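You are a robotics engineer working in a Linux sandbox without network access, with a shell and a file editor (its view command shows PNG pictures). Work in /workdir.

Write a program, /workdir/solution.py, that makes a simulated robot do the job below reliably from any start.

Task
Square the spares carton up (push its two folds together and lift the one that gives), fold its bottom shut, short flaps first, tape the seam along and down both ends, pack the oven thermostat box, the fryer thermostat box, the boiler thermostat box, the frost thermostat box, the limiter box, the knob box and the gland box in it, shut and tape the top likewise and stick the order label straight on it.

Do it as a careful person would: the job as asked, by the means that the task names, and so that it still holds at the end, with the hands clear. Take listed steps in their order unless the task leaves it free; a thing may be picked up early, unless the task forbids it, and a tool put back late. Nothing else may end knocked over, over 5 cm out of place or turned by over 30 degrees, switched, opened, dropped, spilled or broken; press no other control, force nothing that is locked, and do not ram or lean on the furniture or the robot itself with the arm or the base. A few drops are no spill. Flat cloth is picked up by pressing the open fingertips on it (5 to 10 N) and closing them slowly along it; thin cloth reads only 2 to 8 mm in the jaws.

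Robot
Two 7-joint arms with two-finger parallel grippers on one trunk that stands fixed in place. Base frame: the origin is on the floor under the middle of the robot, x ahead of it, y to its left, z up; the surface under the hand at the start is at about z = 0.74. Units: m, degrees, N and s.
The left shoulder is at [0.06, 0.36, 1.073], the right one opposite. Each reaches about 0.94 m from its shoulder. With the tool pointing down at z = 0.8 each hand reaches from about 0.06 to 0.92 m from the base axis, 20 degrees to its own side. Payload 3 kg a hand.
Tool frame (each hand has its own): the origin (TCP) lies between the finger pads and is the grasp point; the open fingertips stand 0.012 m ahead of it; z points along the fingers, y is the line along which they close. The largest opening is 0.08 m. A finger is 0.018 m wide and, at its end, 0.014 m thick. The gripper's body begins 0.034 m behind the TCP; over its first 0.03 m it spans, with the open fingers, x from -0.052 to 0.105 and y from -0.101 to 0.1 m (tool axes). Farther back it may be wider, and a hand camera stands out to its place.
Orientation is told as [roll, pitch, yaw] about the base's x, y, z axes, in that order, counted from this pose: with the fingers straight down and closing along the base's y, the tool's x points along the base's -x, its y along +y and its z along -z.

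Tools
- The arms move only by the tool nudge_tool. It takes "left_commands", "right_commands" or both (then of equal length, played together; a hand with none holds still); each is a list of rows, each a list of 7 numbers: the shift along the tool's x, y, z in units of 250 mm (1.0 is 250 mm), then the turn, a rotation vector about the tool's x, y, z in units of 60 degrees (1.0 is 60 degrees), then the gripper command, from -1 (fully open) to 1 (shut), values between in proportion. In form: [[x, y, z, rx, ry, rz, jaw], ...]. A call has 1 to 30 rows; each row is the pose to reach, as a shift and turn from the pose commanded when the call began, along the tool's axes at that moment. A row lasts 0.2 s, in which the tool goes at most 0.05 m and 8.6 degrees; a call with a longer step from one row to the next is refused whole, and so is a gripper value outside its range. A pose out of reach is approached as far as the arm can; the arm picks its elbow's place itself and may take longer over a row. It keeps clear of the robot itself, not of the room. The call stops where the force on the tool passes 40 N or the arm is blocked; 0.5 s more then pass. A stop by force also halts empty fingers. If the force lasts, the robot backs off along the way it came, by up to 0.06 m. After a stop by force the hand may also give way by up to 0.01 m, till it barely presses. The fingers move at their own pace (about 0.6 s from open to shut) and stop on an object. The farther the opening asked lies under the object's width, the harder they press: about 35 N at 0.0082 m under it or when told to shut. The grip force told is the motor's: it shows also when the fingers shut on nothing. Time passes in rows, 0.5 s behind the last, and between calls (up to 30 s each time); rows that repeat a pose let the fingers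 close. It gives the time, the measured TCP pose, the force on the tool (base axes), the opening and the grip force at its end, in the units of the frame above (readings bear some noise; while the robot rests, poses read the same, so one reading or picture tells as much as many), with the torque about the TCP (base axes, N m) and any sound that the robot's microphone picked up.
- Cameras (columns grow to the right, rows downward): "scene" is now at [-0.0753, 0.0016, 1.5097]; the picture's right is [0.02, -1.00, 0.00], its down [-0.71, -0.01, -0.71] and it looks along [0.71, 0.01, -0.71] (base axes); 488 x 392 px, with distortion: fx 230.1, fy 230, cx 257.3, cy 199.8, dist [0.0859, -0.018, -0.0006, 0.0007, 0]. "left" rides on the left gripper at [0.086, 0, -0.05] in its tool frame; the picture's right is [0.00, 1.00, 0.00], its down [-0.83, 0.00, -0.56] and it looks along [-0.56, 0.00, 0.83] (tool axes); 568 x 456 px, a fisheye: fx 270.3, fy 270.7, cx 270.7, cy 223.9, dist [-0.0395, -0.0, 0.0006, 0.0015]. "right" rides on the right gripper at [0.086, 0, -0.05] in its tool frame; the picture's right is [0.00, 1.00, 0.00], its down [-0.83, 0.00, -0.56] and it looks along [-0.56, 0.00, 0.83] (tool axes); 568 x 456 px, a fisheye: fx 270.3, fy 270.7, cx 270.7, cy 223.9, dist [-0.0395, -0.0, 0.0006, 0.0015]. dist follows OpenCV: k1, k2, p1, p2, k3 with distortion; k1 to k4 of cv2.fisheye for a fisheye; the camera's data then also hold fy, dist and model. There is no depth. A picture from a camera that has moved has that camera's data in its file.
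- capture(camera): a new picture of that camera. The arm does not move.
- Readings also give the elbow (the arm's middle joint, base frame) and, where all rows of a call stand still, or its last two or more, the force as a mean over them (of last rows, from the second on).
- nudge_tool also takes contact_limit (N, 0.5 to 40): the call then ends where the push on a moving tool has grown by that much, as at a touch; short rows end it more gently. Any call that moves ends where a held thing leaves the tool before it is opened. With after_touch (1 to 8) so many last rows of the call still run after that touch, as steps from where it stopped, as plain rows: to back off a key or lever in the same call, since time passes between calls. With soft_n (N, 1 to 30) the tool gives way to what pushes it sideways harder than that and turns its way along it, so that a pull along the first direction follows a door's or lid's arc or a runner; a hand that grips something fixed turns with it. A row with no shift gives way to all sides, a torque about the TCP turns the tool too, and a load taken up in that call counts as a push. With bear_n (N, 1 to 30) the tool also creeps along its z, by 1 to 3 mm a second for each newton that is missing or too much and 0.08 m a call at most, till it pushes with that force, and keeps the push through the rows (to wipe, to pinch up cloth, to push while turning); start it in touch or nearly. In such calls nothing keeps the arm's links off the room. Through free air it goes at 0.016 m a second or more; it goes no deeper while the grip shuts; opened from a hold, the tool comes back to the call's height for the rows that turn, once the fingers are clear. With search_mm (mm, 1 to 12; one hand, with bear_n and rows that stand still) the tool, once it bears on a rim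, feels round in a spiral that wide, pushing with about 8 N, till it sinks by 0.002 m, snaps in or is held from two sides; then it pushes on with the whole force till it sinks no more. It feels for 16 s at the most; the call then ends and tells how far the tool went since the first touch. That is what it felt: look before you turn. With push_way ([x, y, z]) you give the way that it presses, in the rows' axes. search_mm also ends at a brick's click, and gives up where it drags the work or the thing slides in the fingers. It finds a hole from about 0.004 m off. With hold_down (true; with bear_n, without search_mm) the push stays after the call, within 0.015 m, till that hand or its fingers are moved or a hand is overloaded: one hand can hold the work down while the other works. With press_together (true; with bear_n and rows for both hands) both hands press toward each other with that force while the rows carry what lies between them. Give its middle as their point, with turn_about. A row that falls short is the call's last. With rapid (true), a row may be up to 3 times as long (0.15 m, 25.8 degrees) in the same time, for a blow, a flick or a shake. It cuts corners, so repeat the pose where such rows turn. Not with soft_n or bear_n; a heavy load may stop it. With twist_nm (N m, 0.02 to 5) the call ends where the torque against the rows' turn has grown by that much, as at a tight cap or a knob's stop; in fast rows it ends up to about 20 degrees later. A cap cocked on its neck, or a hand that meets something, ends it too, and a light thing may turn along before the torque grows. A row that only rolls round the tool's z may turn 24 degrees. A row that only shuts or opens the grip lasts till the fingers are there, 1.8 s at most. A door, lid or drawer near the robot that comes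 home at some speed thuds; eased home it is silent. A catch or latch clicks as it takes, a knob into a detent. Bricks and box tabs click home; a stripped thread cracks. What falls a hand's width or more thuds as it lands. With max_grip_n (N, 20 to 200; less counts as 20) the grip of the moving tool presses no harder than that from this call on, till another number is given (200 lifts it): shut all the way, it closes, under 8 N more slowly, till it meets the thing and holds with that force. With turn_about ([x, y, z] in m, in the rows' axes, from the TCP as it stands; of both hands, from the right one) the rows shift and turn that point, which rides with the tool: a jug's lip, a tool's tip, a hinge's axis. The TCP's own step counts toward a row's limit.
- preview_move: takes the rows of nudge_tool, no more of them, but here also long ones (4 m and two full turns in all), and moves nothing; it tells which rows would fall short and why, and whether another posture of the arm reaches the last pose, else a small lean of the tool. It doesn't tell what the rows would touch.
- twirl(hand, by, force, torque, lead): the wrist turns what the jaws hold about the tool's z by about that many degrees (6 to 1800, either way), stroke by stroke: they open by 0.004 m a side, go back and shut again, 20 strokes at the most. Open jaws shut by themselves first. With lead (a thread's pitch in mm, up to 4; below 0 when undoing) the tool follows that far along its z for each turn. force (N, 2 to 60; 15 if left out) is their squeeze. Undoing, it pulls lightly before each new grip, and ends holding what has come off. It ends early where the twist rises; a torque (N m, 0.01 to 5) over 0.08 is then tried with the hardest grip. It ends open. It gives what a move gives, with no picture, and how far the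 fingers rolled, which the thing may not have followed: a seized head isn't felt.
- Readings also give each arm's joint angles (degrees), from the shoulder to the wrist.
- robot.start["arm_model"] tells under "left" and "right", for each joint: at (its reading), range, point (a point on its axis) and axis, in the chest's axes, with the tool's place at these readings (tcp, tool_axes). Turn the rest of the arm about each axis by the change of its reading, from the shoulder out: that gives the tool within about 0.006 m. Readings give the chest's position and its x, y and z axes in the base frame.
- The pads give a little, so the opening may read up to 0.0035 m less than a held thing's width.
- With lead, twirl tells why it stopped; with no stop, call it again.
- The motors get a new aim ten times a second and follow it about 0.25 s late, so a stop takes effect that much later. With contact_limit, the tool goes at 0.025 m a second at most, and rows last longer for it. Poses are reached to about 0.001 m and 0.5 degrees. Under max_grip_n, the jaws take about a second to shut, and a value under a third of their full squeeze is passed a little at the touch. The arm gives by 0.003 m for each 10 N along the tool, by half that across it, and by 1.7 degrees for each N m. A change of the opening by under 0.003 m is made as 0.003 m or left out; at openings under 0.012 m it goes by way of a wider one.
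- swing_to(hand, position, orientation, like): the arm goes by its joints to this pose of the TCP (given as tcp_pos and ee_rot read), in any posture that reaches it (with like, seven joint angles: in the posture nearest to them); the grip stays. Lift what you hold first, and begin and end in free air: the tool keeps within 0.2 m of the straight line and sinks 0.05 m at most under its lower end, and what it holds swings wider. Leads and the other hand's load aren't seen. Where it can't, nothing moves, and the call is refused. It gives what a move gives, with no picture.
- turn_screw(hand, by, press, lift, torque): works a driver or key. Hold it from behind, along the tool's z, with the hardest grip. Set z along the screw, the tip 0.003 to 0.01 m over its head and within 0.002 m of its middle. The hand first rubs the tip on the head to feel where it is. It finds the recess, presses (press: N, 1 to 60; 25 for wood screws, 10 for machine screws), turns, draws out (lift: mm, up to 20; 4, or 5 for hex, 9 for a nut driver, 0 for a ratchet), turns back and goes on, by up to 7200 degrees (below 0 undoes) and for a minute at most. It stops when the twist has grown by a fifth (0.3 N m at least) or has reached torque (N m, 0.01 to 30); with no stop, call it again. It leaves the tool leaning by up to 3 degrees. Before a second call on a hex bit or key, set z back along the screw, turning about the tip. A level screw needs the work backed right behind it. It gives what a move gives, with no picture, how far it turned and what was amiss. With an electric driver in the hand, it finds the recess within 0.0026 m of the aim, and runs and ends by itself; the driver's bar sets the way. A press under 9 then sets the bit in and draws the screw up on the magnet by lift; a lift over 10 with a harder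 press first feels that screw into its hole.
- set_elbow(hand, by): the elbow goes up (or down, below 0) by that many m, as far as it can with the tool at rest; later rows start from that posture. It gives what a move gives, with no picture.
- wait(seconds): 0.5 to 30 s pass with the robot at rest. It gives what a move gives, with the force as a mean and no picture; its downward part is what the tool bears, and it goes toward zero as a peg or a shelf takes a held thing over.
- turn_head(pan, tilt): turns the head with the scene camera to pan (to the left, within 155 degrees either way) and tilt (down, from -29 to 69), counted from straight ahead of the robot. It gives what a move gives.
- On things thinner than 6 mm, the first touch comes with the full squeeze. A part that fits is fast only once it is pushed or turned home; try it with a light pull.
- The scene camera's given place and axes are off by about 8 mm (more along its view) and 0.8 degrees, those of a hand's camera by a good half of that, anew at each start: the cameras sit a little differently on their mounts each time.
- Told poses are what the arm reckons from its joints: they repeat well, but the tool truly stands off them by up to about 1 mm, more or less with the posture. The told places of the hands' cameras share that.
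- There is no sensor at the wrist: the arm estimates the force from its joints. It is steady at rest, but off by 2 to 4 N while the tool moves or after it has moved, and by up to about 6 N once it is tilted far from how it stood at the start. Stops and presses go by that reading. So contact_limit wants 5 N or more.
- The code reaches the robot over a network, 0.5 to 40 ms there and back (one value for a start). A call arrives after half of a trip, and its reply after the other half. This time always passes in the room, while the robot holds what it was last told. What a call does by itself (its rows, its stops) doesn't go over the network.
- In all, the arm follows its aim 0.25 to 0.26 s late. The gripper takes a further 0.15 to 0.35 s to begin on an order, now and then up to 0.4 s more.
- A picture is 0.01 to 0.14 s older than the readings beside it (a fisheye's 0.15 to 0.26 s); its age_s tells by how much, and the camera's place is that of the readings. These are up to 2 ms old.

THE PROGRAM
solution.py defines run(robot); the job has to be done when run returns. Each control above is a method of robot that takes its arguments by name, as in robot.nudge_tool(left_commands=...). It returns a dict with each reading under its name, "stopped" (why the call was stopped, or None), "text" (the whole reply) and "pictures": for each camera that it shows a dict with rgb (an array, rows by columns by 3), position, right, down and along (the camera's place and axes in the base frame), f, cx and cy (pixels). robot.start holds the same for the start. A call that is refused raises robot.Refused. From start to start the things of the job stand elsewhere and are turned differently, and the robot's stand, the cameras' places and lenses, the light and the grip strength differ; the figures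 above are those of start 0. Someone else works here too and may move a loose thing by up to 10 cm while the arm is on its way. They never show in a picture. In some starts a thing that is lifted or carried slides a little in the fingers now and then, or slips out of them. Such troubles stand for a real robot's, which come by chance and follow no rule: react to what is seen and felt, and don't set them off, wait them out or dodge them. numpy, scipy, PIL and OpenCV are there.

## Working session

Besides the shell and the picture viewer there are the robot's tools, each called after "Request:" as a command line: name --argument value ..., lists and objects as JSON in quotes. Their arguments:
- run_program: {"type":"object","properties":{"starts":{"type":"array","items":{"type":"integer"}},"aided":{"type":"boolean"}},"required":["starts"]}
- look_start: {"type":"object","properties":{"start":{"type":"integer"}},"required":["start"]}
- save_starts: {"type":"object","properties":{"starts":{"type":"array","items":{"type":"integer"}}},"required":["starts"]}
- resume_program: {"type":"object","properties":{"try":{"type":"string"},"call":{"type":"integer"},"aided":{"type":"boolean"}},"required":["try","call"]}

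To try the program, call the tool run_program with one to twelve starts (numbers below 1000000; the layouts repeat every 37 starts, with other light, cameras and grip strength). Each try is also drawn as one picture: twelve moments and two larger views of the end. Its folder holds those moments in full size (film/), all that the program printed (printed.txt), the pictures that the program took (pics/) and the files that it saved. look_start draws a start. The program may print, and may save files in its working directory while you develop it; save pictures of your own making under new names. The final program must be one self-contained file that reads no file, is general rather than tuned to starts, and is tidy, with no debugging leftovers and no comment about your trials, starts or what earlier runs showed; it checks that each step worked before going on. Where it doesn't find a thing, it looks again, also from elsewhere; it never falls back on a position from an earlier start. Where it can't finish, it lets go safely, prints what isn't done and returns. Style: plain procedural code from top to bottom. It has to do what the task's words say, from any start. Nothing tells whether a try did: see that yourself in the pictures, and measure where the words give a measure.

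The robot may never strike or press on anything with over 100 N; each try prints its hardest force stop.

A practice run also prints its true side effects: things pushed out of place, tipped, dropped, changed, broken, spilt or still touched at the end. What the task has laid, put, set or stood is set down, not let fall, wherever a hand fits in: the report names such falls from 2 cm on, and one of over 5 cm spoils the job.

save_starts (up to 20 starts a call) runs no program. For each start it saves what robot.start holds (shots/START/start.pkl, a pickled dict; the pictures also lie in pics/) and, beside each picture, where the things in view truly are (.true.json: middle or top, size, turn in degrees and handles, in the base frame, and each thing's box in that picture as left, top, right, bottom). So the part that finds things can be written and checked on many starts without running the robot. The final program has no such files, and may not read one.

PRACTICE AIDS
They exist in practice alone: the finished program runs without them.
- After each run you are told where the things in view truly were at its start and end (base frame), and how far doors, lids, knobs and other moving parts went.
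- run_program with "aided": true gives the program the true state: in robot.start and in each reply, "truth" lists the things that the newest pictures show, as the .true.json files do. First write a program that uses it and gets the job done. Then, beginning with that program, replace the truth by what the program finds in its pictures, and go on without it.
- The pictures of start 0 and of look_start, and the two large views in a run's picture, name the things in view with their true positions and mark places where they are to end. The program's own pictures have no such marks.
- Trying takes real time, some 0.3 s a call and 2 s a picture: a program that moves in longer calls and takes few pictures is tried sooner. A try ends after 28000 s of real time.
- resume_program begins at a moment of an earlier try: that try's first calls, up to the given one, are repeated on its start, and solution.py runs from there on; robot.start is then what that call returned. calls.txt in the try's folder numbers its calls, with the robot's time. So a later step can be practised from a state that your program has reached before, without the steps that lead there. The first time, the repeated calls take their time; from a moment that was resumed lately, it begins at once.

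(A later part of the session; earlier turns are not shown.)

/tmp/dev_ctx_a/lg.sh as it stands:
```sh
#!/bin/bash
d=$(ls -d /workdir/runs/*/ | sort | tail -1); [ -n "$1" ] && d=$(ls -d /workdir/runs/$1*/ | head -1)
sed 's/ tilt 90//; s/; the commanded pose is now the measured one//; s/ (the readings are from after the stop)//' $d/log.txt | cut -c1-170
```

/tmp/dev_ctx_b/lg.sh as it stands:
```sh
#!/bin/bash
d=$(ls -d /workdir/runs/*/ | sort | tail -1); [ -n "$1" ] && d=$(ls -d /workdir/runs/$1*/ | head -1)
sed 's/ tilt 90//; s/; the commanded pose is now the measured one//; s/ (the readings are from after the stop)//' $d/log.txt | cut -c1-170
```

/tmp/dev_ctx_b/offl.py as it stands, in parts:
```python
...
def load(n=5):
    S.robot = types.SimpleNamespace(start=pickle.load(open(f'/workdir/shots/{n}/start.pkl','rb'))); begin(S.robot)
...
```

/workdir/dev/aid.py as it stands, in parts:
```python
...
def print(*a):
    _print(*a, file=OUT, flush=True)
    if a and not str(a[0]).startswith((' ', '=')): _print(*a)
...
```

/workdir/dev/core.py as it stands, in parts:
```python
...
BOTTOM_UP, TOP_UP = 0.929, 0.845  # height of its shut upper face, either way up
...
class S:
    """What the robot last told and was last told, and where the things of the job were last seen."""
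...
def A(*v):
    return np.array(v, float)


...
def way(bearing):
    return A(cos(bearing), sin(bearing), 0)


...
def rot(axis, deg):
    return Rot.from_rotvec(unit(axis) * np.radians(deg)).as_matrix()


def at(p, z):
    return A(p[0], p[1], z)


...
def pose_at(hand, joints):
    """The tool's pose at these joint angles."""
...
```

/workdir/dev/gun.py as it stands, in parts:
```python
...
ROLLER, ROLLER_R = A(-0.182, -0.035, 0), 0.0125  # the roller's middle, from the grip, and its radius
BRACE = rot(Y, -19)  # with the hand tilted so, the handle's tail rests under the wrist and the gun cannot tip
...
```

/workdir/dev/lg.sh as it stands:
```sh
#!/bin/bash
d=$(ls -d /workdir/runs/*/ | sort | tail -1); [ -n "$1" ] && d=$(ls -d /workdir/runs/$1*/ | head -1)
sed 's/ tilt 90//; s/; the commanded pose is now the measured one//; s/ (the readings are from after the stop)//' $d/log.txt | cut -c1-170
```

```bash
cd /workdir/dev; cat steps.py; cat job.py
```

```text
# ---------------------------------------------------------------- the job, step by step

def find_flat_carton():
    park()
    flat = flat_carton_in(look('scene'))
    for hand in SIDE:
        if flat is None:
            flat = flat_carton_in(look_down(hand, A(0.6, 0.08 * SIDE[hand], 0)))
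            park()
    need(flat is not None, 'the flat carton is not to be seen')
    return flat


def look_over():
    """Find everything, true the cameras up on the flat carton and choose the working spot."""
    flat = find_flat_carton()
    views = look('scene')
    for hand, side in SIDE.items():
        for x, y, turn, height in ((-0.05, 0.05, 0, 1.05), (0.03, 0.1, -90, 0.95), (0.04, 0.03, -180, 1.05), (-0.02, 0.27, 0, 1.12)):
            views += look_down(hand, at(flat, 0) + A(x, side * y, 0), side * turn, height)
        park()
    views = balance_colours(views, flat)
    S.flat = adjust_cameras(views, flat)
    chk_flat()  #DEV
    S.corner = table_corner(views)
    print('   corner', mm(S.corner))  #DEV
    S.gun, S.label = find_on_right('tape gun', gun_in, views[-1:]), find_on_right('label', label_in, views[-1:])
    S.spot = A(0.635, max(-0.01, S.gun[0][1] + 0.31), 0)


def square_carton():
    if S.top is None:
        seen = find_flat_carton()
        if np.linalg.norm(seen[:2] - S.flat[:2]) > 0.004 or abs(seen[2] - S.flat[2]) > 1.5:
            S.flat = fit(look_down('left', at(seen, 0) - 0.05 * X, 0, 1.05), flat_carton, seen, A(0.02, 0.02, 5)).values
            chk_flat()  #DEV
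        find_boxes(list(BOXES))
        clear_away()
        park()
        clear_the_fold()
        square_up()
        S.centre, S.yaw, S.top = S.spot, 90, BOTTOM_UP
    _, seen = find_carton(skew=15)
    need(abs(seen[3]) < 25 and abs(near(S.yaw, 90, 180) - 90) < 20, 'the carton is not square')


def fold_flaps():
    """Short flaps first; each long flap is then creased over them, and keeps them down."""
    if S.top == BOTTOM_UP and not short_flaps_down(find_carton(skew=15)[0]):
        crease_shorts()
    for _ in range(6):
        views, seen = bring_to(90)
        down = short_flaps_down(views)
        angles = [long_flap_angle(views, seen, far) for far in (False, True)]
        chk_flaps(angles)  #DEV
        if min(angles) > 30 and down:
            return
        need(down or max(angles) < 25, 'a short flap is not under the long ones')
        crease_long(angles[0] > 30, 70 if down else 40 if S.top == BOTTOM_UP else 0)
    raise Trouble('the flaps do not stay folded')


def tape_seam():
    """A strip that broke or falls short is taped over."""
    if S.home:
        attempt(put_gun_back)
    for again in (False, True):
        bring_to(0)
        attempt(take_gun)
        whole = tape()
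        attempt(put_gun_back)
        if seam_is_taped() and (again or (whole and end_is_taped(1) and end_is_taped(-1))):
            if again: end_is_taped(1); end_is_taped(-1)  #DEV
            return
    raise Trouble('the seam is not covered')


def turn_over():
    if S.top == BOTTOM_UP:
        bring_to(0)
        flip()
    bring_to(0)
    splay()
    views, seen = bring_to(90)
    print('   splayed', [round(long_flap_angle(views, seen, far)) for far in (False, True)])  #DEV
    need(all(long_flap_angle(views, seen, far) < 10 for far in (False, True)), 'a long flap hangs over the opening')


def pack_boxes():
    """The four thermostats go on the floor in two rows, the small boxes on top of them."""
    bring_to(90)
    find_boxes(list(S.boxes))
    for name in [name for name in BOXES if name in S.boxes]:
        pack(name)


def put_label_on():
    label = label_on_carton()
    if not label:
        bring_to(0)
        take_label()
        attempt(lay_label)
        let_label_go()
        label = label_on_carton()
    need(label, 'the label is not on the carton')
    press_label(*label)
    label = label_on_carton()
    park()
    need(label, 'the label did not stay on the carton')
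    askew = abs(near(label[1] - S.yaw, 0, 180))
    print(f'The label lies {askew:.1f} degrees off the seam.')
    need(askew < 5, 'the label is not straight')


def withdraw():
    """Set down what the hands hold, except for the tape gun, and take them away from whatever they touch."""
    S.armed = holds_gun()
    for hand in SIDE:
        with suppress(Trouble):
            if S.jaw[hand] == 0 and opening(hand) > 0.01 and not (hand == 'right' and S.armed):
                lower(hand, S.aim[hand][0][2] - TABLE)
                grip(hand, 0.08, max_grip_n=200)
            shift(hand, -0.03 * S.aim[hand][1][:, 2], step=0.01)
            go(**{hand: (at(S.aim[hand][0], max(S.aim[hand][0][2], 1.1)), S.aim[hand][1])}, step=0.02)
        with suppress(S.robot.Refused):
            settle(hand)


def attempt(step, tries=3):
    """Run a step; when it fails, withdraw and begin it again."""
    for left in reversed(range(tries)):
        try:
            return step()
        except (Trouble, S.robot.Refused) as trouble:
            print(f'{step.__name__}: {trouble}')
            dev_trouble(trouble)  #DEV
            withdraw()
            need(left, str(trouble))


STEPS = (('find the things', look_over), ('square the carton up', square_carton), ('fold the bottom shut', fold_flaps),
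         ('tape the bottom', tape_seam), ('turn the carton over', turn_over), ('pack the boxes', pack_boxes),
         ('fold the top shut', fold_flaps), ('tape the top', tape_seam), ('stick the label on', put_label_on))


def run(robot):
    begin(robot)
    for index, (_, step) in enumerate(STEPS):
        if not dev_stage(index): continue  #DEV
        try:
            attempt(step)
        except Trouble:
            if S.home:
                with suppress(Trouble):
                    attempt(put_gun_back)
            print('Not done: ' + '; '.join(what for what, _ in STEPS[index:]) + '.')
            return
    if UNTIL > 8: finale()  #DEV
    print('The carton is packed, taped and labelled.')


# ---------------------------------------------------------------- the carton

def clasp(axis, most):
    """Close both hands in along the axis until they press firmly on what is between them."""
    for _ in range(int(most / 0.002)):
        if sum(lag(hand) @ inward(hand, axis) for hand in SIDE) > 0.008:
            return True
        both(lambda hand: shifted(hand, 0.002 * inward(hand, axis)), hold=1)
    return False


def carry(legs, step=0.012, turn=4):
    """Move both hands as one body; a leg is the place of their middle and their turn from now."""
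    middle = (S.aim['left'][0] + S.aim['right'][0]) / 2
    both(lambda hand: [(p + T @ (S.aim[hand][0] - middle), T @ S.aim[hand][1]) for p, T in legs], step=step, turn=turn)


def half_span(opened):
    """Half the distance between the two folds of a tube that is opened by this angle."""
    return np.sqrt(LONG ** 2 + WIDE ** 2 + 2 * LONG * WIDE * cos(opened))


def square_up():
    """Push the folds together, lift the right one, open the tube to its stop and stand it bottom up."""
    yaw, spot, u = S.flat[2], S.spot, way(S.flat[2])
    middle = at(S.flat, 0) - 0.018 * np.cross(Z, u)
    corner = at(middle, TABLE + CARD + 0.0005) + (LONG - WIDE) * u

    def edge(hand, point, lean):
        return touching(point, leaning(SIDE[hand] * u, lean) @ rot(Z, 180), -0.009)

    def lying(opened, rocked, push, leans, up=0.0):
        folds = {'left': corner + 2 * LONG * (Z * sin(rocked) - u * cos(rocked)),
                 'right': corner + 2 * WIDE * (u * cos(opened - rocked) + Z * sin(opened - rocked)) - 0.002 * Z}
        squeeze = push * unit(folds['right'] - folds['left'])
        return {hand: edge(hand, folds[hand] + SIDE[hand] * squeeze + up * Z, lean) for hand, lean in zip(SIDE, leans)}

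    def hanging(opened, leans):
        height = TABLE + 0.02 + 2 * LONG * WIDE * sin(opened) / half_span(opened)
        return {hand: edge(hand, at(middle, height) - SIDE[hand] * half_span(opened) * u, lean) for hand, lean in zip(SIDE, leans)}

    def at_folds(push, up):
        return lying(2, 0, push, (9, 6.5), up).get

    def through(*stages, step=0.008):
        both(lambda hand: [stage[hand] for stage in stages], step=step, turn=4, hold=1)
        st('open')  #DEV
        return sum(lag(hand) @ inward(hand, u) for hand in SIDE)

    both(at_folds(-0.015, 0.12), jaw=0.03)
    for hand in SIDE:
        settle(hand)
    both(at_folds(-0.015, 0.07), step=0.02, hold=1)
    seen = fit(look('left', 'right'), flat_carton, S.flat, A(0.01, 0.01, 3), 0.01)
    print('   folds', round(seen.share, 2), mm(seen.values[:2] - S.flat[:2]), round(seen.values[2] - yaw, 1))  #DEV
    need(seen.share > 0.27 and np.linalg.norm(seen.values[:2] - S.flat[:2]) < 0.012, 'the carton is not where it was')
    both(at_folds(-0.008, 0.015), step=0.02)
    both(at_folds(-0.008, 0), step=0.004, hold=1)
    strain = through(lying(2, 0, 0.004, (9, 6.5)), step=0.003)
    print('   touch', round(strain, 4))  #DEV
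    need(strain > 0.0015, 'the fingertips missed the folds')
    through(lying(6.5, 0, 0.004, (9, 6.5)), lying(6.5, 0, 0.008, (9, 6.5)), lying(8, 0, 0.011, (9, 7)), step=0.002)
    strain = through(lying(13, 0, 0.009, (9, 9)), lying(20, 0, 0.007, (9, 11)), lying(32, 2, 0.004, (11, 11)), step=0.005)
    print('   strain', round(strain, 4))  #DEV
    if strain > 0.015:
        through(lying(20, 0, -0.001, (9, 11)), lying(2, 0, 0.001, (9, 6.5)))
        raise Trouble('the fold did not give')
    need(strain > 0.002, 'a fingertip slid off its fold')
    through(lying(40, 10, 0.003, (15, 11)), lying(50, 17, 0.002, (22, 15)), hanging(62, (30, 22)))
    elbows_up()
    through(hanging(76, (38, 30)), hanging(90, (45, 38)))
    elbows_up()
    through(hanging(105, (52, 46)), hanging(120, (58, 53)), hanging(135, (64, 60)))
    elbows_up()
    need(clasp(u, 0.02), 'the carton did not open between the hands')
    st('clasp')  #DEV
    held, aloft = (S.aim['left'][0] + S.aim['right'][0]) / 2, at(spot, 0.98) - 0.02 * X
    carry([(at(held, 0.95), np.eye(3)), (aloft, rot(Z, -90 - yaw))])
    carry([(aloft, rot(Y, roll)) for roll in (30, 60, 90)])
    st('rolled')  #DEV
    rolled = dict(S.aim)
    tips = {hand: p + R @ A(-0.009, 0, 0.012) for hand, (p, R) in rolled.items()}
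    squeeze = half_span(135) - (tips['left'] - tips['right'])[1] / 2

    def standing(hand, opened, seam, z, push):
        fold = LONG * way(seam) - WIDE * way(seam + opened - 180)
        R = rot(Z, (seam - 45) * (0.8 if hand == 'left' else -0.2)) @ rolled[hand][1]
        return touching(at(spot, z) + SIDE[hand] * (fold - push * unit(fold)), R, -0.009)

    both(lambda hand: [standing(hand, 135, seam, z, squeeze) for seam, z in ((45, 0.96), (56, 0.94), (68, 0.92))], step=0.01, turn=4)
    both(lambda hand: standing(hand, 135, 68, 0.897, squeeze), step=0.005)
    st('down')  #DEV
    both(lambda hand: [standing(hand, opened, seam, 0.897, 0) for opened, seam in ((125, 75), (112, 84), (100, 90), (75, 90))], step=0.008)
    st('eased', 't')  #DEV
    both(lambda hand: standing(hand, 65, 90, 0.897, -0.03), step=0.012)


def on_flap(hinge, inn, angle, radius):
    """A point on the outer face of a flap that is folded in by angle."""
    return hinge + radius * (inn * sin(angle) + Z * cos(angle)) + CARD * (Z * sin(angle) - inn * cos(angle))


def crease_shorts():
    """Fold both short flaps in with spread fingertips, which also squares the loose tube."""
    def fingers(hand, angle, back=0.0):
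        inn = inward(hand, way(S.yaw))
        hinge = at(S.centre, S.top - 0.0065) - (LONG + back) * inn
        return touching(on_flap(hinge, inn, angle, 0.03), leaning(inn, 72), -0.009)

    both(lambda hand: fingers(hand, 0, 0.06), jaw=0.06)
    both(lambda hand: [fingers(hand, angle) for angle in (0, 20, 40, 60, 80, 105)], step=0.006, hold=1)
    st('creased', 'b')  #DEV
    both(lambda hand: [fingers(hand, 70), fingers(hand, 35), fingers(hand, 35, 0.06)], step=0.012)


def crease_long(far, start):
    """One finger of each hand holds a short flap down while the other draws a long flap over it and presses it flat."""
    across = np.cross(inward('right', way(S.yaw)), Z) * (-1 if far else 1)

    def fingers(hand, deep, angle, roll, width, up=0.0, back=0.0):
        inn = inward(hand, way(S.yaw))
        R = rot(np.cross(Z, across), roll) @ leaning(inn, 72)
        hinge = at(S.centre, S.top - 0.0065 + up) - (LONG + back) * inn + (deep - WIDE) * across
        return touching(on_flap(hinge, inn, angle, 0.028), R, -0.009, -np.sign(R[2, 1]) * (width / 2 + 0.014))

    def curl(hands, keys, counts):
        rows = np.vstack([np.linspace(a, b, count + 1)[1:] for a, b, count in zip(keys, keys[1:], counts)])
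        widths = np.r_[rows[1:, 3], rows[-1, 3]]  # the jaws follow later than the arm
        play({hand: [fingers(hand, *row) for row in rows] for hand in hands}, dict.fromkeys(hands, widths))
        st('curled', 'bt'[S.top < 0.9])  #DEV

    before, held = (0.058, start, 17, 0.08, 0, 0.06), (0.069, 108, 17, 0.08, -0.005, 0)
    pinched, slid_out, flat = (0.069, 96, 64, 0.016, -0.005, 0), (0.122, 108, 25, 0.052, 0, 0), (0.122, 100, 2, 0.052, 0, 0)
    sliding = (0.073, 84, 60, 0.022, 0, 0), (0.093, 84, 44, 0.031, 0, 0), (0.122, 84, 25, 0.052, 0, 0)
    both(lambda hand: fingers(hand, *before), jaw=0.08)
    curl(SIDE, [before, (0.058, start, 17, 0.08, 0, 0), (0.069, 88, 17, 0.08, 0, 0), held, held], (7, 3 + (88 - start) // 10, 4, 1))
    curl(SIDE, [held, (0.069, 101, 56, 0.072, -0.005, 0), pinched], (9, 21))
    for hand in SIDE:
        curl([hand], [pinched, *sliding, slid_out], (3, 3, 5, 3))
    curl(SIDE, [slid_out, flat, flat], (6, 1))
    curl(SIDE, [flat, (0.105, 90, 2, 0.052, 0.075, 0), (0.105, 90, 2, 0.052, 0.075, 0.07)], (7, 4))


def turn_left(to):
    """Two fingertips push the walls near opposite corners until the carton stands straight again, on this place."""
    askew = near(S.yaw, 25, 90)
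    deep, broad = (WIDE, LONG) if abs(sin(S.yaw - askew)) > 0.7 else (LONG, WIDE)

    def finger(hand, share, gap=0.0, back=0.0):
        arm = rot(Z, askew + share * (90 - askew)) @ A(deep + CARD + gap, broad - 0.014 + back, 0)
        point = at(S.centre + share * (to - S.centre) + SIDE[hand] * arm, S.top - 0.012)
        return touching(point, leaning(inward(hand, way(90 + min(askew, 20) * (1 - share))), 68), 0.009, 0.014)

    both(lambda hand: finger(hand, 0, 0.012, 0.07), jaw=0, hold=2, options={'max_grip_n': 200})
    both(lambda hand: finger(hand, 0, 0.012))
    both(lambda hand: [finger(hand, share) for share in np.linspace(0, 1, 19)], step=0.012, hold=1)
    both(lambda hand: finger(hand, 1, 0.06), step=0.02)
    S.centre, S.yaw = to, S.yaw - askew + 90
    st('turned', 'bt'[S.top < 0.9])  #DEV


def hold_shut():
    """The left hand closes down on both long flaps, near the robot's end."""
    centre, top, along = S.centre, S.top, way(near(S.yaw, 0, 180))
    R = upright(azimuth(along))

    def tent(angle):
        return at(centre - 0.095 * along, top + 0.0095 + 0.072 * cos(angle) + CARD * sin(angle)), R

    angles = np.arange(45, 97, 3)
    gaps = np.minimum(0.08, 2 * (WIDE - 0.072 * sin(np.minimum(angles + 3, 90)) + CARD * cos(np.minimum(angles + 3, 90))))
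    here, turned = S.aim['left']
    go(left=[(at(here, max(here[2], top + 0.14)), turned), (tent(0)[0] + 0.04 * Z, R)], jaws={'left': 0.08})
    settle('left')
    go(left=tent(42), step=0.012)
    play({'left': [tent(angle) for angle in angles]}, {'left': gaps})
    st('tent', 'bt'[S.top < 0.9])  #DEV
    need(lag('left')[2] > -0.008, 'the flaps did not go down')


def palm(hand, middle, across, turned, half):
    """The pose of open fingertips against a side wall; turned by 180 degrees the camera is on top."""
    inn, dip = inward(hand, across), -12 * cos(turned)
    return middle - (half + 0.012 * cos(dip) + 0.009 * abs(sin(dip))) * inn, rot(across, turned - 180) @ leaning(inn, 90 - dip)


def take_between(z, turned):
    """Press the side walls between both hands at this height; gives the direction across them and half their distance."""
    line, wall = way(near(S.yaw, 90, 90)), (LONG if abs(sin(S.yaw)) > 0.7 else WIDE) + CARD
    both(lambda hand: [palm(hand, at(S.centre, 1.0), line, angle, wall + 0.14) for angle in (180, (180 + turned) / 2, turned)], jaw=0.07)
    descent = (0.1, 0.012 + turned / 4000), (0, 0.012)
    both(lambda hand: [palm(hand, at(S.centre, z + up), line, turned, wall + gap) for up, gap in descent], step=0.02)
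    both(lambda hand: palm(hand, at(S.centre, z), line, turned, wall - 0.002), step=0.004, hold=1)
    need(clasp(line, 0.012), 'the carton was not between the hands')
    return line, (S.aim['left'][0] - S.aim['right'][0]) @ line / 2 - 0.012 * cos(12) - 0.009 * sin(12) - 0.002


def release_at_spot(z, half):
    both(lambda hand: palm(hand, at(S.spot, z), Y, 180, half + 0.016), step=0.004)
    both(lambda hand: palm(hand, at(S.spot, z + 0.06), Y, 180, half + 0.06), step=0.02)
    S.centre, S.yaw = S.spot, 90 * round(S.yaw / 90)


def slide_back():
    """Slide the carton between both hands to the working spot and set it straight."""
    z = S.top - 0.034
    _, half = take_between(z, 180)
    both(lambda hand: palm(hand, at(S.spot, z), Y, 180, half + 0.002), step=0.008, turn=3, hold=1)
    release_at_spot(z, half)


def flip():
    """Lift the carton by its long walls and turn it over."""
    line, half = take_between(0.86, 0)
    st('clasp')  #DEV
    lift = (S.centre, 0.86, line), (S.centre, 0.96, line), (S.spot, 0.96, Y)
    both(lambda hand: [palm(hand, at(p, z), across, 0, half) for p, z, across in lift], step=0.012)
    both(lambda hand: [palm(hand, at(S.spot, 0.96), Y, turned, half) for turned in range(5, 181, 5)], step=0.012, hold=1)
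    st('over')  #DEV
    both(lambda hand: palm(hand, at(S.spot, 0.826), Y, 180, half), step=0.012)
    both(lambda hand: palm(hand, at(S.spot, 0.811), Y, 180, half), step=0.004, hold=1)
    S.top = TOP_UP
    release_at_spot(0.811, half)
    st('flipped', 't')  #DEV


def splay():
    """Bend both long top flaps outward, so that they lead the hand in."""
    def fingers(hand, out, z):
        inn = inward(hand, way(S.yaw + 90))
        return at(S.centre - out * inn, z), upright(azimuth(inn))

    both(lambda hand: [fingers(hand, 0.2, 1.0), fingers(hand, 0.064, 0.98), fingers(hand, 0.064, 0.917)], jaw=0.06)
    both(lambda hand: fingers(hand, WIDE + 0.023, 0.917), step=0.006, hold=1)
    st('splayed', 't')  #DEV
    both(lambda hand: [fingers(hand, 0.075, 0.917), fingers(hand, 0.075, 0.98), fingers(hand, 0.2, 1.0)], step=0.02)
    st('splayed', 't')  #DEV


def bring_to(seam):
    """Have the carton stand on the working spot with its seam along this azimuth; gives the last look at it."""
    for _ in range(6):
        views, seen = find_carton()
        askew, off, crosswise = abs(near(S.yaw, 0, 90)), np.linalg.norm(S.centre - S.spot), abs(near(S.yaw - seam, 0, 180)) > 45
        if askew > 20:
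            turn_left(S.centre)
        elif crosswise and off < 0.05:
            turn_left(S.spot)
        elif askew > 6 or off > (0.025 if seam else 0.01):  # the tape gun only just reaches round the far end
            slide_back()
        else:
            return views, seen
    raise Trouble('the carton does not stay on the working spot')
```

```bash
cd /workdir/dev; ./lg.sh 139_start426 | sed -n 1,140p | cut -c1-190; cat vt.py | head -60
```

```text
== 0 find the things call 0 t 0
   settle left (array([  -8.,   36.,   44.,   80.,  -25.,   74., -143.]), array([  24.,   29.,   -0.,   81.,    0.,   70., -156.])) [-0 0 -1]
   settle left (array([ 14., -36., -29., 144., -18.,  69.,  -3.]), array([-26., -31.,   7., 145.,   4.,  66., -22.])) [-0 1 1]
   cameras 0.96 [2 -2 1 -3 5 3] [1 -2 -8 0 5 4] [1 -0 6 -2 1 -4]
   flat [659 42] -67.7 err [-1 -1] -0.7
   corner [455 690 0]
   gun [644 -239] -0.4 1.00 err [-0 -0] -0.4
   label [587 -370] 4.0 0.98 err [-1 1] -0.0
== 1 square the carton up call 33 t 54
   BOX gland 1.00 [896 431] err [1 -5] -3 False 0 11
   move gland (('left', 0, 15, 0, 0.018, 0.011), '[515 470 0]', -60)
   gripped gland 0.0587 79.9
   gun [644 -239] -0.4 1.00 err [0 0] -0.4
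   gun off ('[0 -10 0]', np.float64(-30.0))
   settle left (array([-27.,  14.,  37., 140.,  -2.,  25., -57.]), array([ 12.,  11.,   0., 139.,  17.,  26., -71.])) [0 -0 -0]
   folds 0.58 [-1 3] -0.2
   touch 0.0062
   strain 0.0068
   elbow left None qL[ -19  18  34 137  54  18 -106] qR[ -8  44  27  90  4  52 -102] [0 -0 0]
   elbow right None qL[ -19  18  34 137  54  18 -106] qR[ -1  42  19  90  12  53 -106] [0 1 0]
   elbow left None qL[ -5  14  19 134  84  31 -129] qR[ -8  43  26  88  23  60 -112] [0 0 0]
   elbow right None qL[ -5  14  19 134  84  31 -129] qR[  2  41  13  88  33  63 -118] [0 1 1]
   carton [-3 -0] 86.6 sk13 1.00 err [-1 -1] -0.4
== 2 fold the bottom shut call 92 t 172
   carton [-3 -0] 86.8 sk13 1.00 err [-1 -1] -0.2
   shorts [0.04 0.04]
   carton [-3 -1] 86.4 sk-0 1.00 err [-1 -1] -0.6
   shorts [0.03 0.03]
   flaps [1. 1.] {'rbf': 48, 'lbf': 48}
   carton [10 -1] 85.5 sk-0 1.00 err [-1 -1] -0.5
   shorts [2.2  2.28]
   flaps [42.  1.] {'rbf': 87, 'lbf': 87}
   carton [-1 -0] 85.3 sk-0 1.00 err [-1 -1] -0.7
   shorts [2.25 2.18]
   flaps [41. 43.] {'lbf': 87, 'rbf': 87}
== 3 tape the bottom call 121 t 239
   gun [644 -249] -30.2 1.00 err [-1 -1] -0.2
   label [587 -370] 4.0 1.00 err [-1 1] 0.0
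   carton [-1 -0] 85.3 sk-0 1.00 err [-1 -1] -0.7
   turned F [-3 1 -0] [-0 1 0] lag [0 -0 -1] [1 0 0] th=90 lbf=87 rbf=87 fbf=41 bbf=43 [634 71 921] 0.0
   carton [-2 -1] -0.7 sk-0 1.00 err [-1 -1] -0.7
   gun [645 -239] -0.7 1.00 err [0 -0] 0.3
   aside 0.04
   gun gripped [-43 18 0] -1.0 0 0.022
   force 43.4
   settle right (array([16., 55.,  8., 44., 66., 65., 86.]), array([21., 56., -4., 42., 76., 68., 86.])) [0 1 -0]
   [154. -52.] [3. 0.] 0.022 [ 0.4 -0.2  0.8]  | 20 57 1 50 76 64 77
   slide [1 -0] 0.73
   gun start [-42 17 1] -10.0 89 0.022
   [154. -52.] [3. 0.] 0.022 [ 0.5 -0.1 -0.1]  | 20 57 1 50 76 64 77
   [119. -52.] [3. 0.] 0.0223 [-2.5  1.1 -1.2]  | 20 47 2 66 79 60 68
   [116.  -8.] [3. 0.] 0.0223 [-1.8  1.4 -0.5] rip, rip | 20 44 2 66 77 61 72
   [112.   7.] [10.  0.] 0.022 [ 1.1 -0.5 -6.2] rip | 20 36 4 76 79 58 64
   [54.  7.] [10.  0.] 0.022 [ 0.2  0.4 -6.2] rip, rip | 22 25 3 92 84 55 58
   [-116.    7.] [10.  0.] 0.022 [ 0.6  1.  -6.2] rip, rip, rip | 26 1 9 124 96 48 47
tape_seam: a pose is out of reach
   TROUBLE call 177 t 356 ['tape_seam:1785', 'tape:1582', 'roll:1544'] qL[ 1 19 10 122 73 58 46] qR[ 74  0 -18 160 164 70 -84]
   settle right (array([ 74., -35., -54., 144.,  97.,  40., -45.]), array([ 10., -19.,   0., 145., 108.,  66., -40.])) [-1 1 1]
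   gun back [-44 17 -0] -1.0 1 0.022
   gun [646 -198] -0.7 1.00 err [0 -0] 0.3
   carton [-3 -0] -0.9 sk-0 1.00 err [-2 -1] -0.9
   gun [644 -238] -0.8 1.00 err [-0 0] 0.2
   aside 0.04
   gun gripped [-42 17 -0] -1.0 0 0.022
   force 43.3
   settle right (array([15., 55., 12., 45., 63., 63., 86.]), array([21., 55., -4., 44., 76., 68., 85.])) [0 0 -1]
   [154. -52.] [3. 0.] 0.022 [-0.4  0.4 -0.3]  | 19 57 1 50 76 64 77
   slide [0 -1] 0.77
   gun start [-41 17 -0] -13.0 89 0.022
   [154. -52.] [3. 0.] 0.022 [ 0.3 -0.1 -0. ]  | 19 57 1 51 76 64 76
   [119. -52.] [3. 0.] 0.0223 [-2.4  0.9 -1.4]  | 19 46 3 67 79 60 67
   [116.  -8.] [3. 0.] 0.0223 [-2.2  0.8 -1.1] rip, rip | 20 44 3 66 77 61 71
   [112.   7.] [10.  0.] 0.022 [ 1.4  0.2 -6. ] rip | 22 35 2 77 81 58 63
   [54.  7.] [10.  0.] 0.022 [ 0.5  0.1 -6. ] rip, rip | 22 25 4 92 84 54 58
   [-116.    7.] [10.  0.] 0.022 [ 0.2  0.7 -6. ] rip, rip, rip | 25 1 9 124 97 47 47
   [-150.    1.] [96.  0.] 0.022 [ 0.3 -0.  -0.2]  | -17 19 68 159 158 72 -106
   [-150.   -6.] [96.  0.] 0.022 [0.4 0.1 0.3]  | -15 21 64 158 157 73 -108
   [-145.   -6.] [96.  0.] 0.022 [-0.   0.5  0.3]  | -15 21 64 158 156 73 -108
   [-144.   -6.] [96.  0.] 0.022 [0.2 0.3 0.6]  | -15 22 64 158 156 73 -108
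   [-142.   -6.] [96.  0.] 0.022 [0.2 0.3 0.7]  | -15 22 64 157 156 73 -108
   [-140.   -6.] [96.  0.] 0.022 [-0.  -0.2  0.5]  | -15 22 63 157 156 72 -108
   [-139.   -6.] [96.  0.] 0.022 [ 0.3 -0.3  0.7]  | -15 22 63 157 156 72 -108
   [-138.   -6.] [96.  0.] 0.022 [ 0.1 -0.   0.8]  | -15 22 63 157 156 72 -108
   [-136.   -6.] [96.  0.] 0.022 [ 0.6 -0.3  0.1] rip | -15 22 63 157 155 72 -108
   [-134.   -6.] [96.  0.] 0.022 [ 2.2 -0.5  0.6]  | -15 22 63 157 155 72 -108
   [-134.  -35.] [96.  0.] 0.022 [ 2.3 -0.3  0.3] rip | -10 29 55 155 152 74 -113
   [-134.  -49.] [96.  0.] 0.022 [ 2.2 -0.3  0.5] rip | -8 33 52 154 150 75 -115
   [-136.  -51.] [62.  0.] 0.022 [0.9 0.7 0.6]  | -50 18 98 150 153 44 -66
   [-136.  -52.] [48.  0.] 0.022 [0.7 0.7 0.4]  | -51 28 99 142 145 28 -51
   [-136.  -52.] [44.  0.] 0.022 [0.4 0.5 0.3]  | -49 31 98 140 142 24 -47
   [-136.  -53.] [40.  0.] 0.022 [1.  0.1 0.5] snap | -48 34 97 137 139 20 -42
   [-184.  -53.] [40.  0.] 0.022 [ 0.7 -0.2  0.1]  | -54 31 105 143 148 23 -47
   [-169.   30.] [8. 0.] 0.022 [-0.1  0.   0.1]  | -34 68 105 108 133 -26 -27
   taped F [-3 2 0] [-1 0 -2] lag [-0 0 -0] [-0 -0 1] th=90 lbf=90 rbf=90 fbf=90 bbf=90 [634 71 921] 0.0
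   whole True
put_gun_back: a pose is out of reach
   TROUBLE call 257 t 502 ['put_gun_back:1521', 'lay_gun_down:1505', 'go:166'] qL[ 4 13  6 123 71 61 51] qR[-47 64 103 105 163 -33 -56]
   settle right (array([-49.,  64., 104., 107., 163., -33., -56.]), array([ 24., -16.,  -0., 135.,  86.,  56.,  57.])) [0 0 0]
   refused qL[ 2  3  4 120 64 69 63] qR[-49 64 104 107 163 -33 -56] [0 -0 0]
put_gun_back: a pose is out of reach
   TROUBLE call 263 t 507 ['put_gun_back:1521', 'lay_gun_down:1505', 'go:166'] qL[ 2  3  4 120 64 69 63] qR[-50 64 105 108 163 -33 -56]
   settle right (array([-53.,  64., 106., 109., 163., -33., -56.]), array([ 22., -18.,  -0., 137.,  86.,  57.,  57.])) [0 0 0]
   refused qL[ 0  2  2 119 62 73 64] qR[-53 64 106 109 163 -33 -56] [-0 0 0]
put_gun_back: a pose is out of reach
   TROUBLE call 269 t 512 ['put_gun_back:1521', 'lay_gun_down:1505', 'go:166'] qL[ 0  2  2 119 62 73 64] qR[-54 65 106 110 163 -33 -56]
   settle right (array([-56.,  65., 107., 111., 163., -33., -56.]), array([ 20., -20.,  -0., 139.,  86.,  59.,  57.])) [0 0 0]
   refused qL[ -1  1  1 118 61 76 64] qR[-56 65 107 111 163 -33 -56] [0 -0 0]
tape_seam: a pose is out of reach
   TROUBLE call 274 t 515 ['tape_seam:1786'] qL[ -1  1  1 118 61 76 64] qR[-56 65 107 111 163 -33 -56]
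import time, traceback
exec(open('/workdir/dev/offl.py').read()); exec(open('/workdir/dev/data.py').read())
for _f in 'vision see job pack gun label'.split(): exec(''.join(l for l in open(f'/workdir/dev/{_f}.py') if '#DEV' not in l))
def V(e):
    if 'state' in e:
        for k, v in e['state'].items(): setattr(S, k, v)
        S.boxes = {k: Block(*b) for k, b in S.boxes.items()}
    return view_of(e['cam'], e['pic'])
def mm(v): return '[' + ' '.join(f'{1000 * x:.1f}' for x in v) + ']'
def LL(run): return pickle.load(open(sorted(glob.glob(f'/workdir/runs/{run}*/log.pkl'), key=len)[0], 'rb'))
def draw(view, prisms, scale=2, crop=True, radius=3):
    im = cv2.resize(view.lens['rgb'][..., ::-1], None, fx=scale, fy=scale, interpolation=cv2.INTER_CUBIC); im = np.clip(255 * (im / 255.0) ** 0.7, 0, 255).astype(np.uint8); U = []
    for p in prisms:
        for i, j in outline(view, p.corners):
            if p.edges is None or (i, j) in p.edges:
                uv = project(view, np.linspace(p.corners[i], p.corners[j], 14)); U.append(uv)
                for u in uv: cv2.circle(im, tuple(((u + 0.5) * scale - 0.5).round().astype(int)), 1, (255, 255, 0), -1)
    if crop and U:
        U = np.vstack(U); a = np.maximum((U.min(0) - 15) * scale, 0).astype(int); b = np.maximum((U.max(0) + 15) * scale, 30).astype(int); im = im[a[1]:b[1], a[0]:b[0]]
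    return im
def sheet(ims, cols, size=None):
    if size: ims = [cv2.resize(i, None, fx=size / max(i.shape[:2]), fy=size / max(i.shape[:2]), interpolation=cv2.INTER_AREA) for i in ims if i.size]
    H = max(i.shape[0] for i in ims); W = max(i.shape[1] for i in ims)
    ims = [cv2.copyMakeBorder(i, 0, H - i.shape[0], 0, W - i.shape[1], cv2.BORDER_CONSTANT) for i in ims]
    while len(ims) % cols: ims.append(np.zeros_like(ims[0]))
    cv2.imwrite('/workdir/view/a.png', np.vstack([np.hstack(ims[i:i + cols]) for i in range(0, len(ims), cols)]))
def PICS(run):
    import json
    out = []
    for f in sorted(glob.glob(f'/workdir/runs/{run}/pics/*.png')):
        if not __import__('os').path.exists(f[:-3] + 'json'): continue
        d = json.load(open(f[:-3] + 'json')); d = {k: (np.array(v) if isinstance(v, list) and k != 'dist' else v) for k, v in d.items()}
        d['rgb'] = cv2.imread(f)[..., ::-1].copy(); n, cam = f.split('/')[-1][:-4].split('_')[:2]
        out.append((int(n), view_of(cam, d)))
    return out
```

```bash
cd /workdir/dev; cat main.py | head -150; cat m.py; cat x.py
```

```text
_run = run
def run(robot):
    try: _run(Count(robot, CALL))
    except SystemExit: pass
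    finally: dump()
#!/usr/bin/env python3
# m.py [RUN FROM [UNTIL [PATIENCE]]] : dev build, resuming at a stage of an earlier run ('-' = from the start)
import sys, pickle, glob
a = sys.argv[1:] + [None] * 4; FROM, UNTIL, PAT = int(a[1] or 0), int(a[2] or 9), int(a[3] or 4); CALL, STATE = 0, None
if a[0] and a[0] != '-':
    CALL, STATE = pickle.load(open(sorted(glob.glob(f'/workdir/runs/{a[0]}*/stages.pkl'), key=len)[0], 'rb'))[FROM]; print('call', CALL)
src = ''.join(open('/workdir/dev/' + f + '.py').read() for f in 'core aid vision see job pack gun label steps main'.split())
open('/workdir/solution.py', 'w').write(src + f'FROM, UNTIL, PATIENCE, CALL, STATE = {FROM}, {UNTIL}, {PAT}, {CALL}, {STATE!r}\n')
compile(src, 'solution', 'exec')
#!/usr/bin/env python3
# x.py RUN LOGINDEX|stage:N CALL testfile : dev build that runs test() from a call, with the state of a log entry
import sys, pickle, glob
run, idx, call, tf = sys.argv[1:5]; d = sorted(glob.glob(f'/workdir/runs/{run}*/'), key=len)[0]
st = pickle.load(open(d + 'stages.pkl', 'rb'))[int(idx[6:])][1] if idx.startswith('stage') else pickle.dumps(pickle.load(open(d + 'log.pkl', 'rb'))[int(idx)]['state'])
src = ''.join(open('/workdir/dev/' + f + '.py').read() for f in 'core aid vision see job pack gun label steps'.split()) + open(tf).read()
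src += f'''
FROM, UNTIL, PATIENCE = 0, 9, 4
def run(robot):
    begin(Count(robot, {call}))
    for k, v in pickle.loads({st!r}).items(): setattr(S, k, v)
    S.boxes = {{k: Block(*b) for k, b in S.boxes.items()}}
    try: test()
    except SystemExit: pass
    except Trouble as e: print('TROUBLE', e, [f'{{f.name}}:{{f.lineno}}' for f in traceback.extract_tb(e.__traceback__)][1:]); picture('scene', 'trouble')
    finally: dump()
'''
open('/workdir/solution.py', 'w').write(src); compile(src, 'solution', 'exec')
```

```bash
cd /workdir/dev; cat offl.py | head -40; cat > t_k2.py <<'E'
exec(open('vt.py').read())
import pickle
st=pickle.load(open('/workdir/shots/0/start.pkl','rb'))
S.robot=SimpleNamespace(start=st)
low,high=np.array(st['arm_model']['right']['range']).T
def gunp(centre,top,x,z,slope,yaw=0):
    along=way(yaw); leftward=np.cross(Z,along)
    R = rot(leftward, -slope) @ np.column_stack([Z, along, leftward])
    return at(centre + x * along, top + z) - R @ ROLLER, R @ BRACE
def ik(p,R,q0,q3):
    def e(q):
        p1,R1=pose_at('right',q)
        return np.r_[1000*(p-p1),300*Rot.from_matrix(R@R1.T).as_rotvec(),1*(q[2]-q3)]
    f=least_squares(e,q0); return f.x, np.linalg.norm(f.fun)
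for y in (-0.01,0.04,0.07,0.09):
  for cx,yaw in ((0.635,0),(0.635,8),(0.635,-8),(0.66,0)):
    p,R=gunp(A(cx,y,0),BOTTOM_UP,-0.15,0.001,96,yaw)
    print('y',y,'x',cx,'yaw',yaw,np.round(p,3))
    q=A(27,6,26,160,161,77,-93)
    for q3 in (26,40,55,70,85):
        q,r=ik(p,R,q,q3); print('    ',np.round(q),round(r,1))
E
python3 t_k2.py
```

```text
import pickle, types
exec(open('/workdir/dev/core.py').read())
def load(n=5):
    S.robot = types.SimpleNamespace(start=pickle.load(open(f'/workdir/shots/{n}/start.pkl','rb'))); begin(S.robot)
load()
np.set_printoptions(precision=3, suppress=True, linewidth=160)
import json, glob
def truth(n):
    T = {}
    for f in sorted(glob.glob(f'/workdir/shots/{n}/pics/*.true.json')):
        t = json.load(open(f)); t = t.get('things', t) if isinstance(t, dict) else t
        T.update({x['name']: x for x in t})
    return T
def flat_of(T):
    c = T['spares carton inside']; u = way(c['yaw'])
    return at(A(*c['top']) + 0.045 * np.cross(Z, u) + 0.085 * u, 0), c['yaw']
y -0.01 x 0.635 yaw 0 [ 0.3   -0.01   0.946]
     [ 17.  -1.  26. 171. 152.  83. -91.] 0.0
     [  3.  -1.  40. 171. 152.  83. -90.] 0.0
     [-12.  -1.  55. 171. 152.  84. -90.] 0.0
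     [-26.  -3.  70. 171. 153.  84. -89.] 0.0
     [-38.  -9.  85. 172. 157.  87. -84.] 0.0
y -0.01 x 0.635 yaw 8 [ 0.304 -0.057  0.946]
     [  2.  -2.  26. 172. 128.  87. -88.] 0.0
     [-12.  -2.  40. 172. 129.  87. -88.] 0.0
     [-27.  -3.  55. 173. 129.  88. -87.] 0.0
     [-41.  -5.  70. 173. 131.  90. -86.] 0.0
     [-51. -16.  85. 174. 137.  98. -79.] 0.0
y -0.01 x 0.635 yaw -8 [0.304 0.037 0.946]
     [ 29.   3.  26. 166. 171.  80. -95.] 0.0
     [ 14.   3.  40. 165. 171.  80. -96.] 0.0
     [ -1.   5.  55. 165. 170.  80. -97.] 0.0
     [ -18.    8.   70.  165.  168.   79. -101.] 0.0
     [ -34.   19.   81.  165.  163.   75. -110.] 5.5
y -0.01 x 0.66 yaw 0 [ 0.325 -0.01   0.946]
     [ 13.   1.  26. 168. 148.  82. -90.] 0.0
     [ -1.   2.  40. 168. 147.  82. -91.] 0.0
     [-17.   2.  55. 168. 147.  82. -91.] 0.0
     [-32.   4.  70. 167. 146.  80. -93.] 0.0
     [-49.  13.  83. 167. 142.  75. -99.] 2.8
y 0.04 x 0.635 yaw 0 [0.3   0.04  0.946]
     [ 24.   4.  26. 164. 159.  80. -93.] 0.0
     [ 10.   4.  40. 164. 158.  79. -94.] 0.0
     [ -6.   6.  55. 164. 157.  79. -95.] 0.0
     [ -23.   11.   70.  164.  154.   76. -100.] 0.0
     [ -38.   28.   79.  162.  149.   67. -113.] 6.8
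y 0.04 x 0.635 yaw 8 [ 0.304 -0.007  0.946]
     [ 12.   1.  26. 168. 138.  83. -89.] 0.0
     [ -3.   2.  40. 168. 138.  83. -89.] 0.0
     [-18.   2.  55. 167. 137.  82. -90.] 0.0
     [-34.   4.  70. 167. 136.  81. -91.] 0.0
     [-50.  16.  83. 166. 132.  72. -98.] 2.8
y 0.04 x 0.635 yaw -8 [0.304 0.087 0.946]
     [ 33.   8.  26. 158. 176.  77. -98.] 0.0
     [  18.    9.   40.  158.  174.   77. -100.] 0.0
     [   2.   13.   55.  158.  172.   76. -104.] 0.0
     [ -18.   26.   70.  157.  166.   73. -117.] 0.0
     [ -30.   48.   75.  156.  159.   66. -135.] 10.9
y 0.04 x 0.66 yaw 0 [0.325 0.04  0.946]
     [ 20.   6.  26. 161. 154.  79. -92.] 0.0
     [  6.   7.  40. 161. 154.  78. -94.] 0.0
     [-10.   9.  55. 161. 152.  76. -96.] 0.0
     [ -28.   18.   70.  160.  149.   72. -103.] 0.0
     [ -43.   45.   77.  157.  142.   56. -123.] 8.4
y 0.07 x 0.635 yaw 0 [0.3   0.07  0.946]
     [ 27.   7.  26. 160. 162.  78. -94.] 0.0
     [ 13.   8.  40. 160. 161.  77. -96.] 0.0
     [ -4.  11.  55. 160. 159.  76. -99.] 0.0
     [ -22.   22.   70.  159.  155.   71. -108.] 0.0
     [ -36.   47.   76.  156.  148.   58. -129.] 9.5
y 0.07 x 0.635 yaw 8 [0.304 0.023 0.946]
     [ 16.   4.  26. 164. 143.  81. -90.] 0.0
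     [  2.   5.  40. 164. 142.  80. -90.] 0.0
     [-14.   6.  55. 164. 141.  79. -92.] 0.0
     [-31.  12.  70. 163. 139.  75. -96.] 0.0
     [ -47.   39.   79.  160.  132.   56. -113.] 6.2
y 0.07 x 0.635 yaw -8 [0.304 0.117 0.946]
     [  35.   11.   26.  153.  178.   75. -100.] 0.0
     [  20.   13.   40.  153.  176.   75. -103.] 0.0
     [   3.   18.   55.  153.  173.   74. -109.] 0.0
     [ -18.   38.   70.  152.  165.   70. -127.] 0.0
     [ -28.   64.   73.  151.  158.   62. -149.] 12.0
y 0.07 x 0.66 yaw 0 [0.325 0.07  0.946]
     [ 24.   8.  26. 157. 158.  77. -93.] 0.0
     [  9.  10.  40. 157. 157.  76. -96.] 0.0
     [  -7.   14.   55.  157.  155.   73. -100.] 0.0
     [ -26.   28.   70.  155.  150.   67. -111.] 0.0
     [ -40.   60.   75.  152.  144.   48. -137.] 9.9
y 0.09 x 0.635 yaw 0 [0.3   0.09  0.946]
     [ 29.   8.  26. 157. 164.  76. -95.] 0.0
     [ 15.  10.  40. 157. 162.  75. -97.] 0.0
     [  -2.   14.   55.  157.  160.   74. -101.] 0.0
     [ -22.   29.   70.  155.  155.   68. -114.] 0.0
     [ -34.   58.   75.  153.  149.   53. -138.] 10.5
y 0.09 x 0.635 yaw 8 [0.304 0.043 0.946]
     [ 19.   6.  26. 162. 145.  80. -90.] 0.0
     [  5.   7.  40. 161. 144.  78. -91.] 0.0
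     [-11.   9.  55. 161. 143.  77. -94.] 0.0
     [ -29.   18.   70.  160.  140.   71. -100.] 0.0
     [ -44.   51.   78.  156.  133.   48. -122.] 7.6
y 0.09 x 0.635 yaw -8 [0.304 0.137 0.946]
     [  37.   13.   26.  150.  179.   74. -101.] 0.0
     [  22.   16.   40.  150.  177.   74. -105.] 0.0
     [   5.   22.   55.  150.  174.   73. -111.] 0.0
     [ -17.   45.   70.  149.  165.   68. -133.] 0.0
     [ -27.   74.   73.  147.  158.   59. -158.] 12.2
y 0.09 x 0.66 yaw 0 [0.325 0.09  0.946]
     [ 26.  10.  26. 155. 160.  75. -94.] 0.0
     [ 11.  12.  40. 154. 158.  74. -97.] 0.0
     [  -6.   17.   55.  154.  156.   72. -102.] 0.0
     [ -25.   34.   70.  152.  150.   63. -117.] 0.0
     [ -38.   69.   75.  148.  146.   45. -146.] 10.4
```

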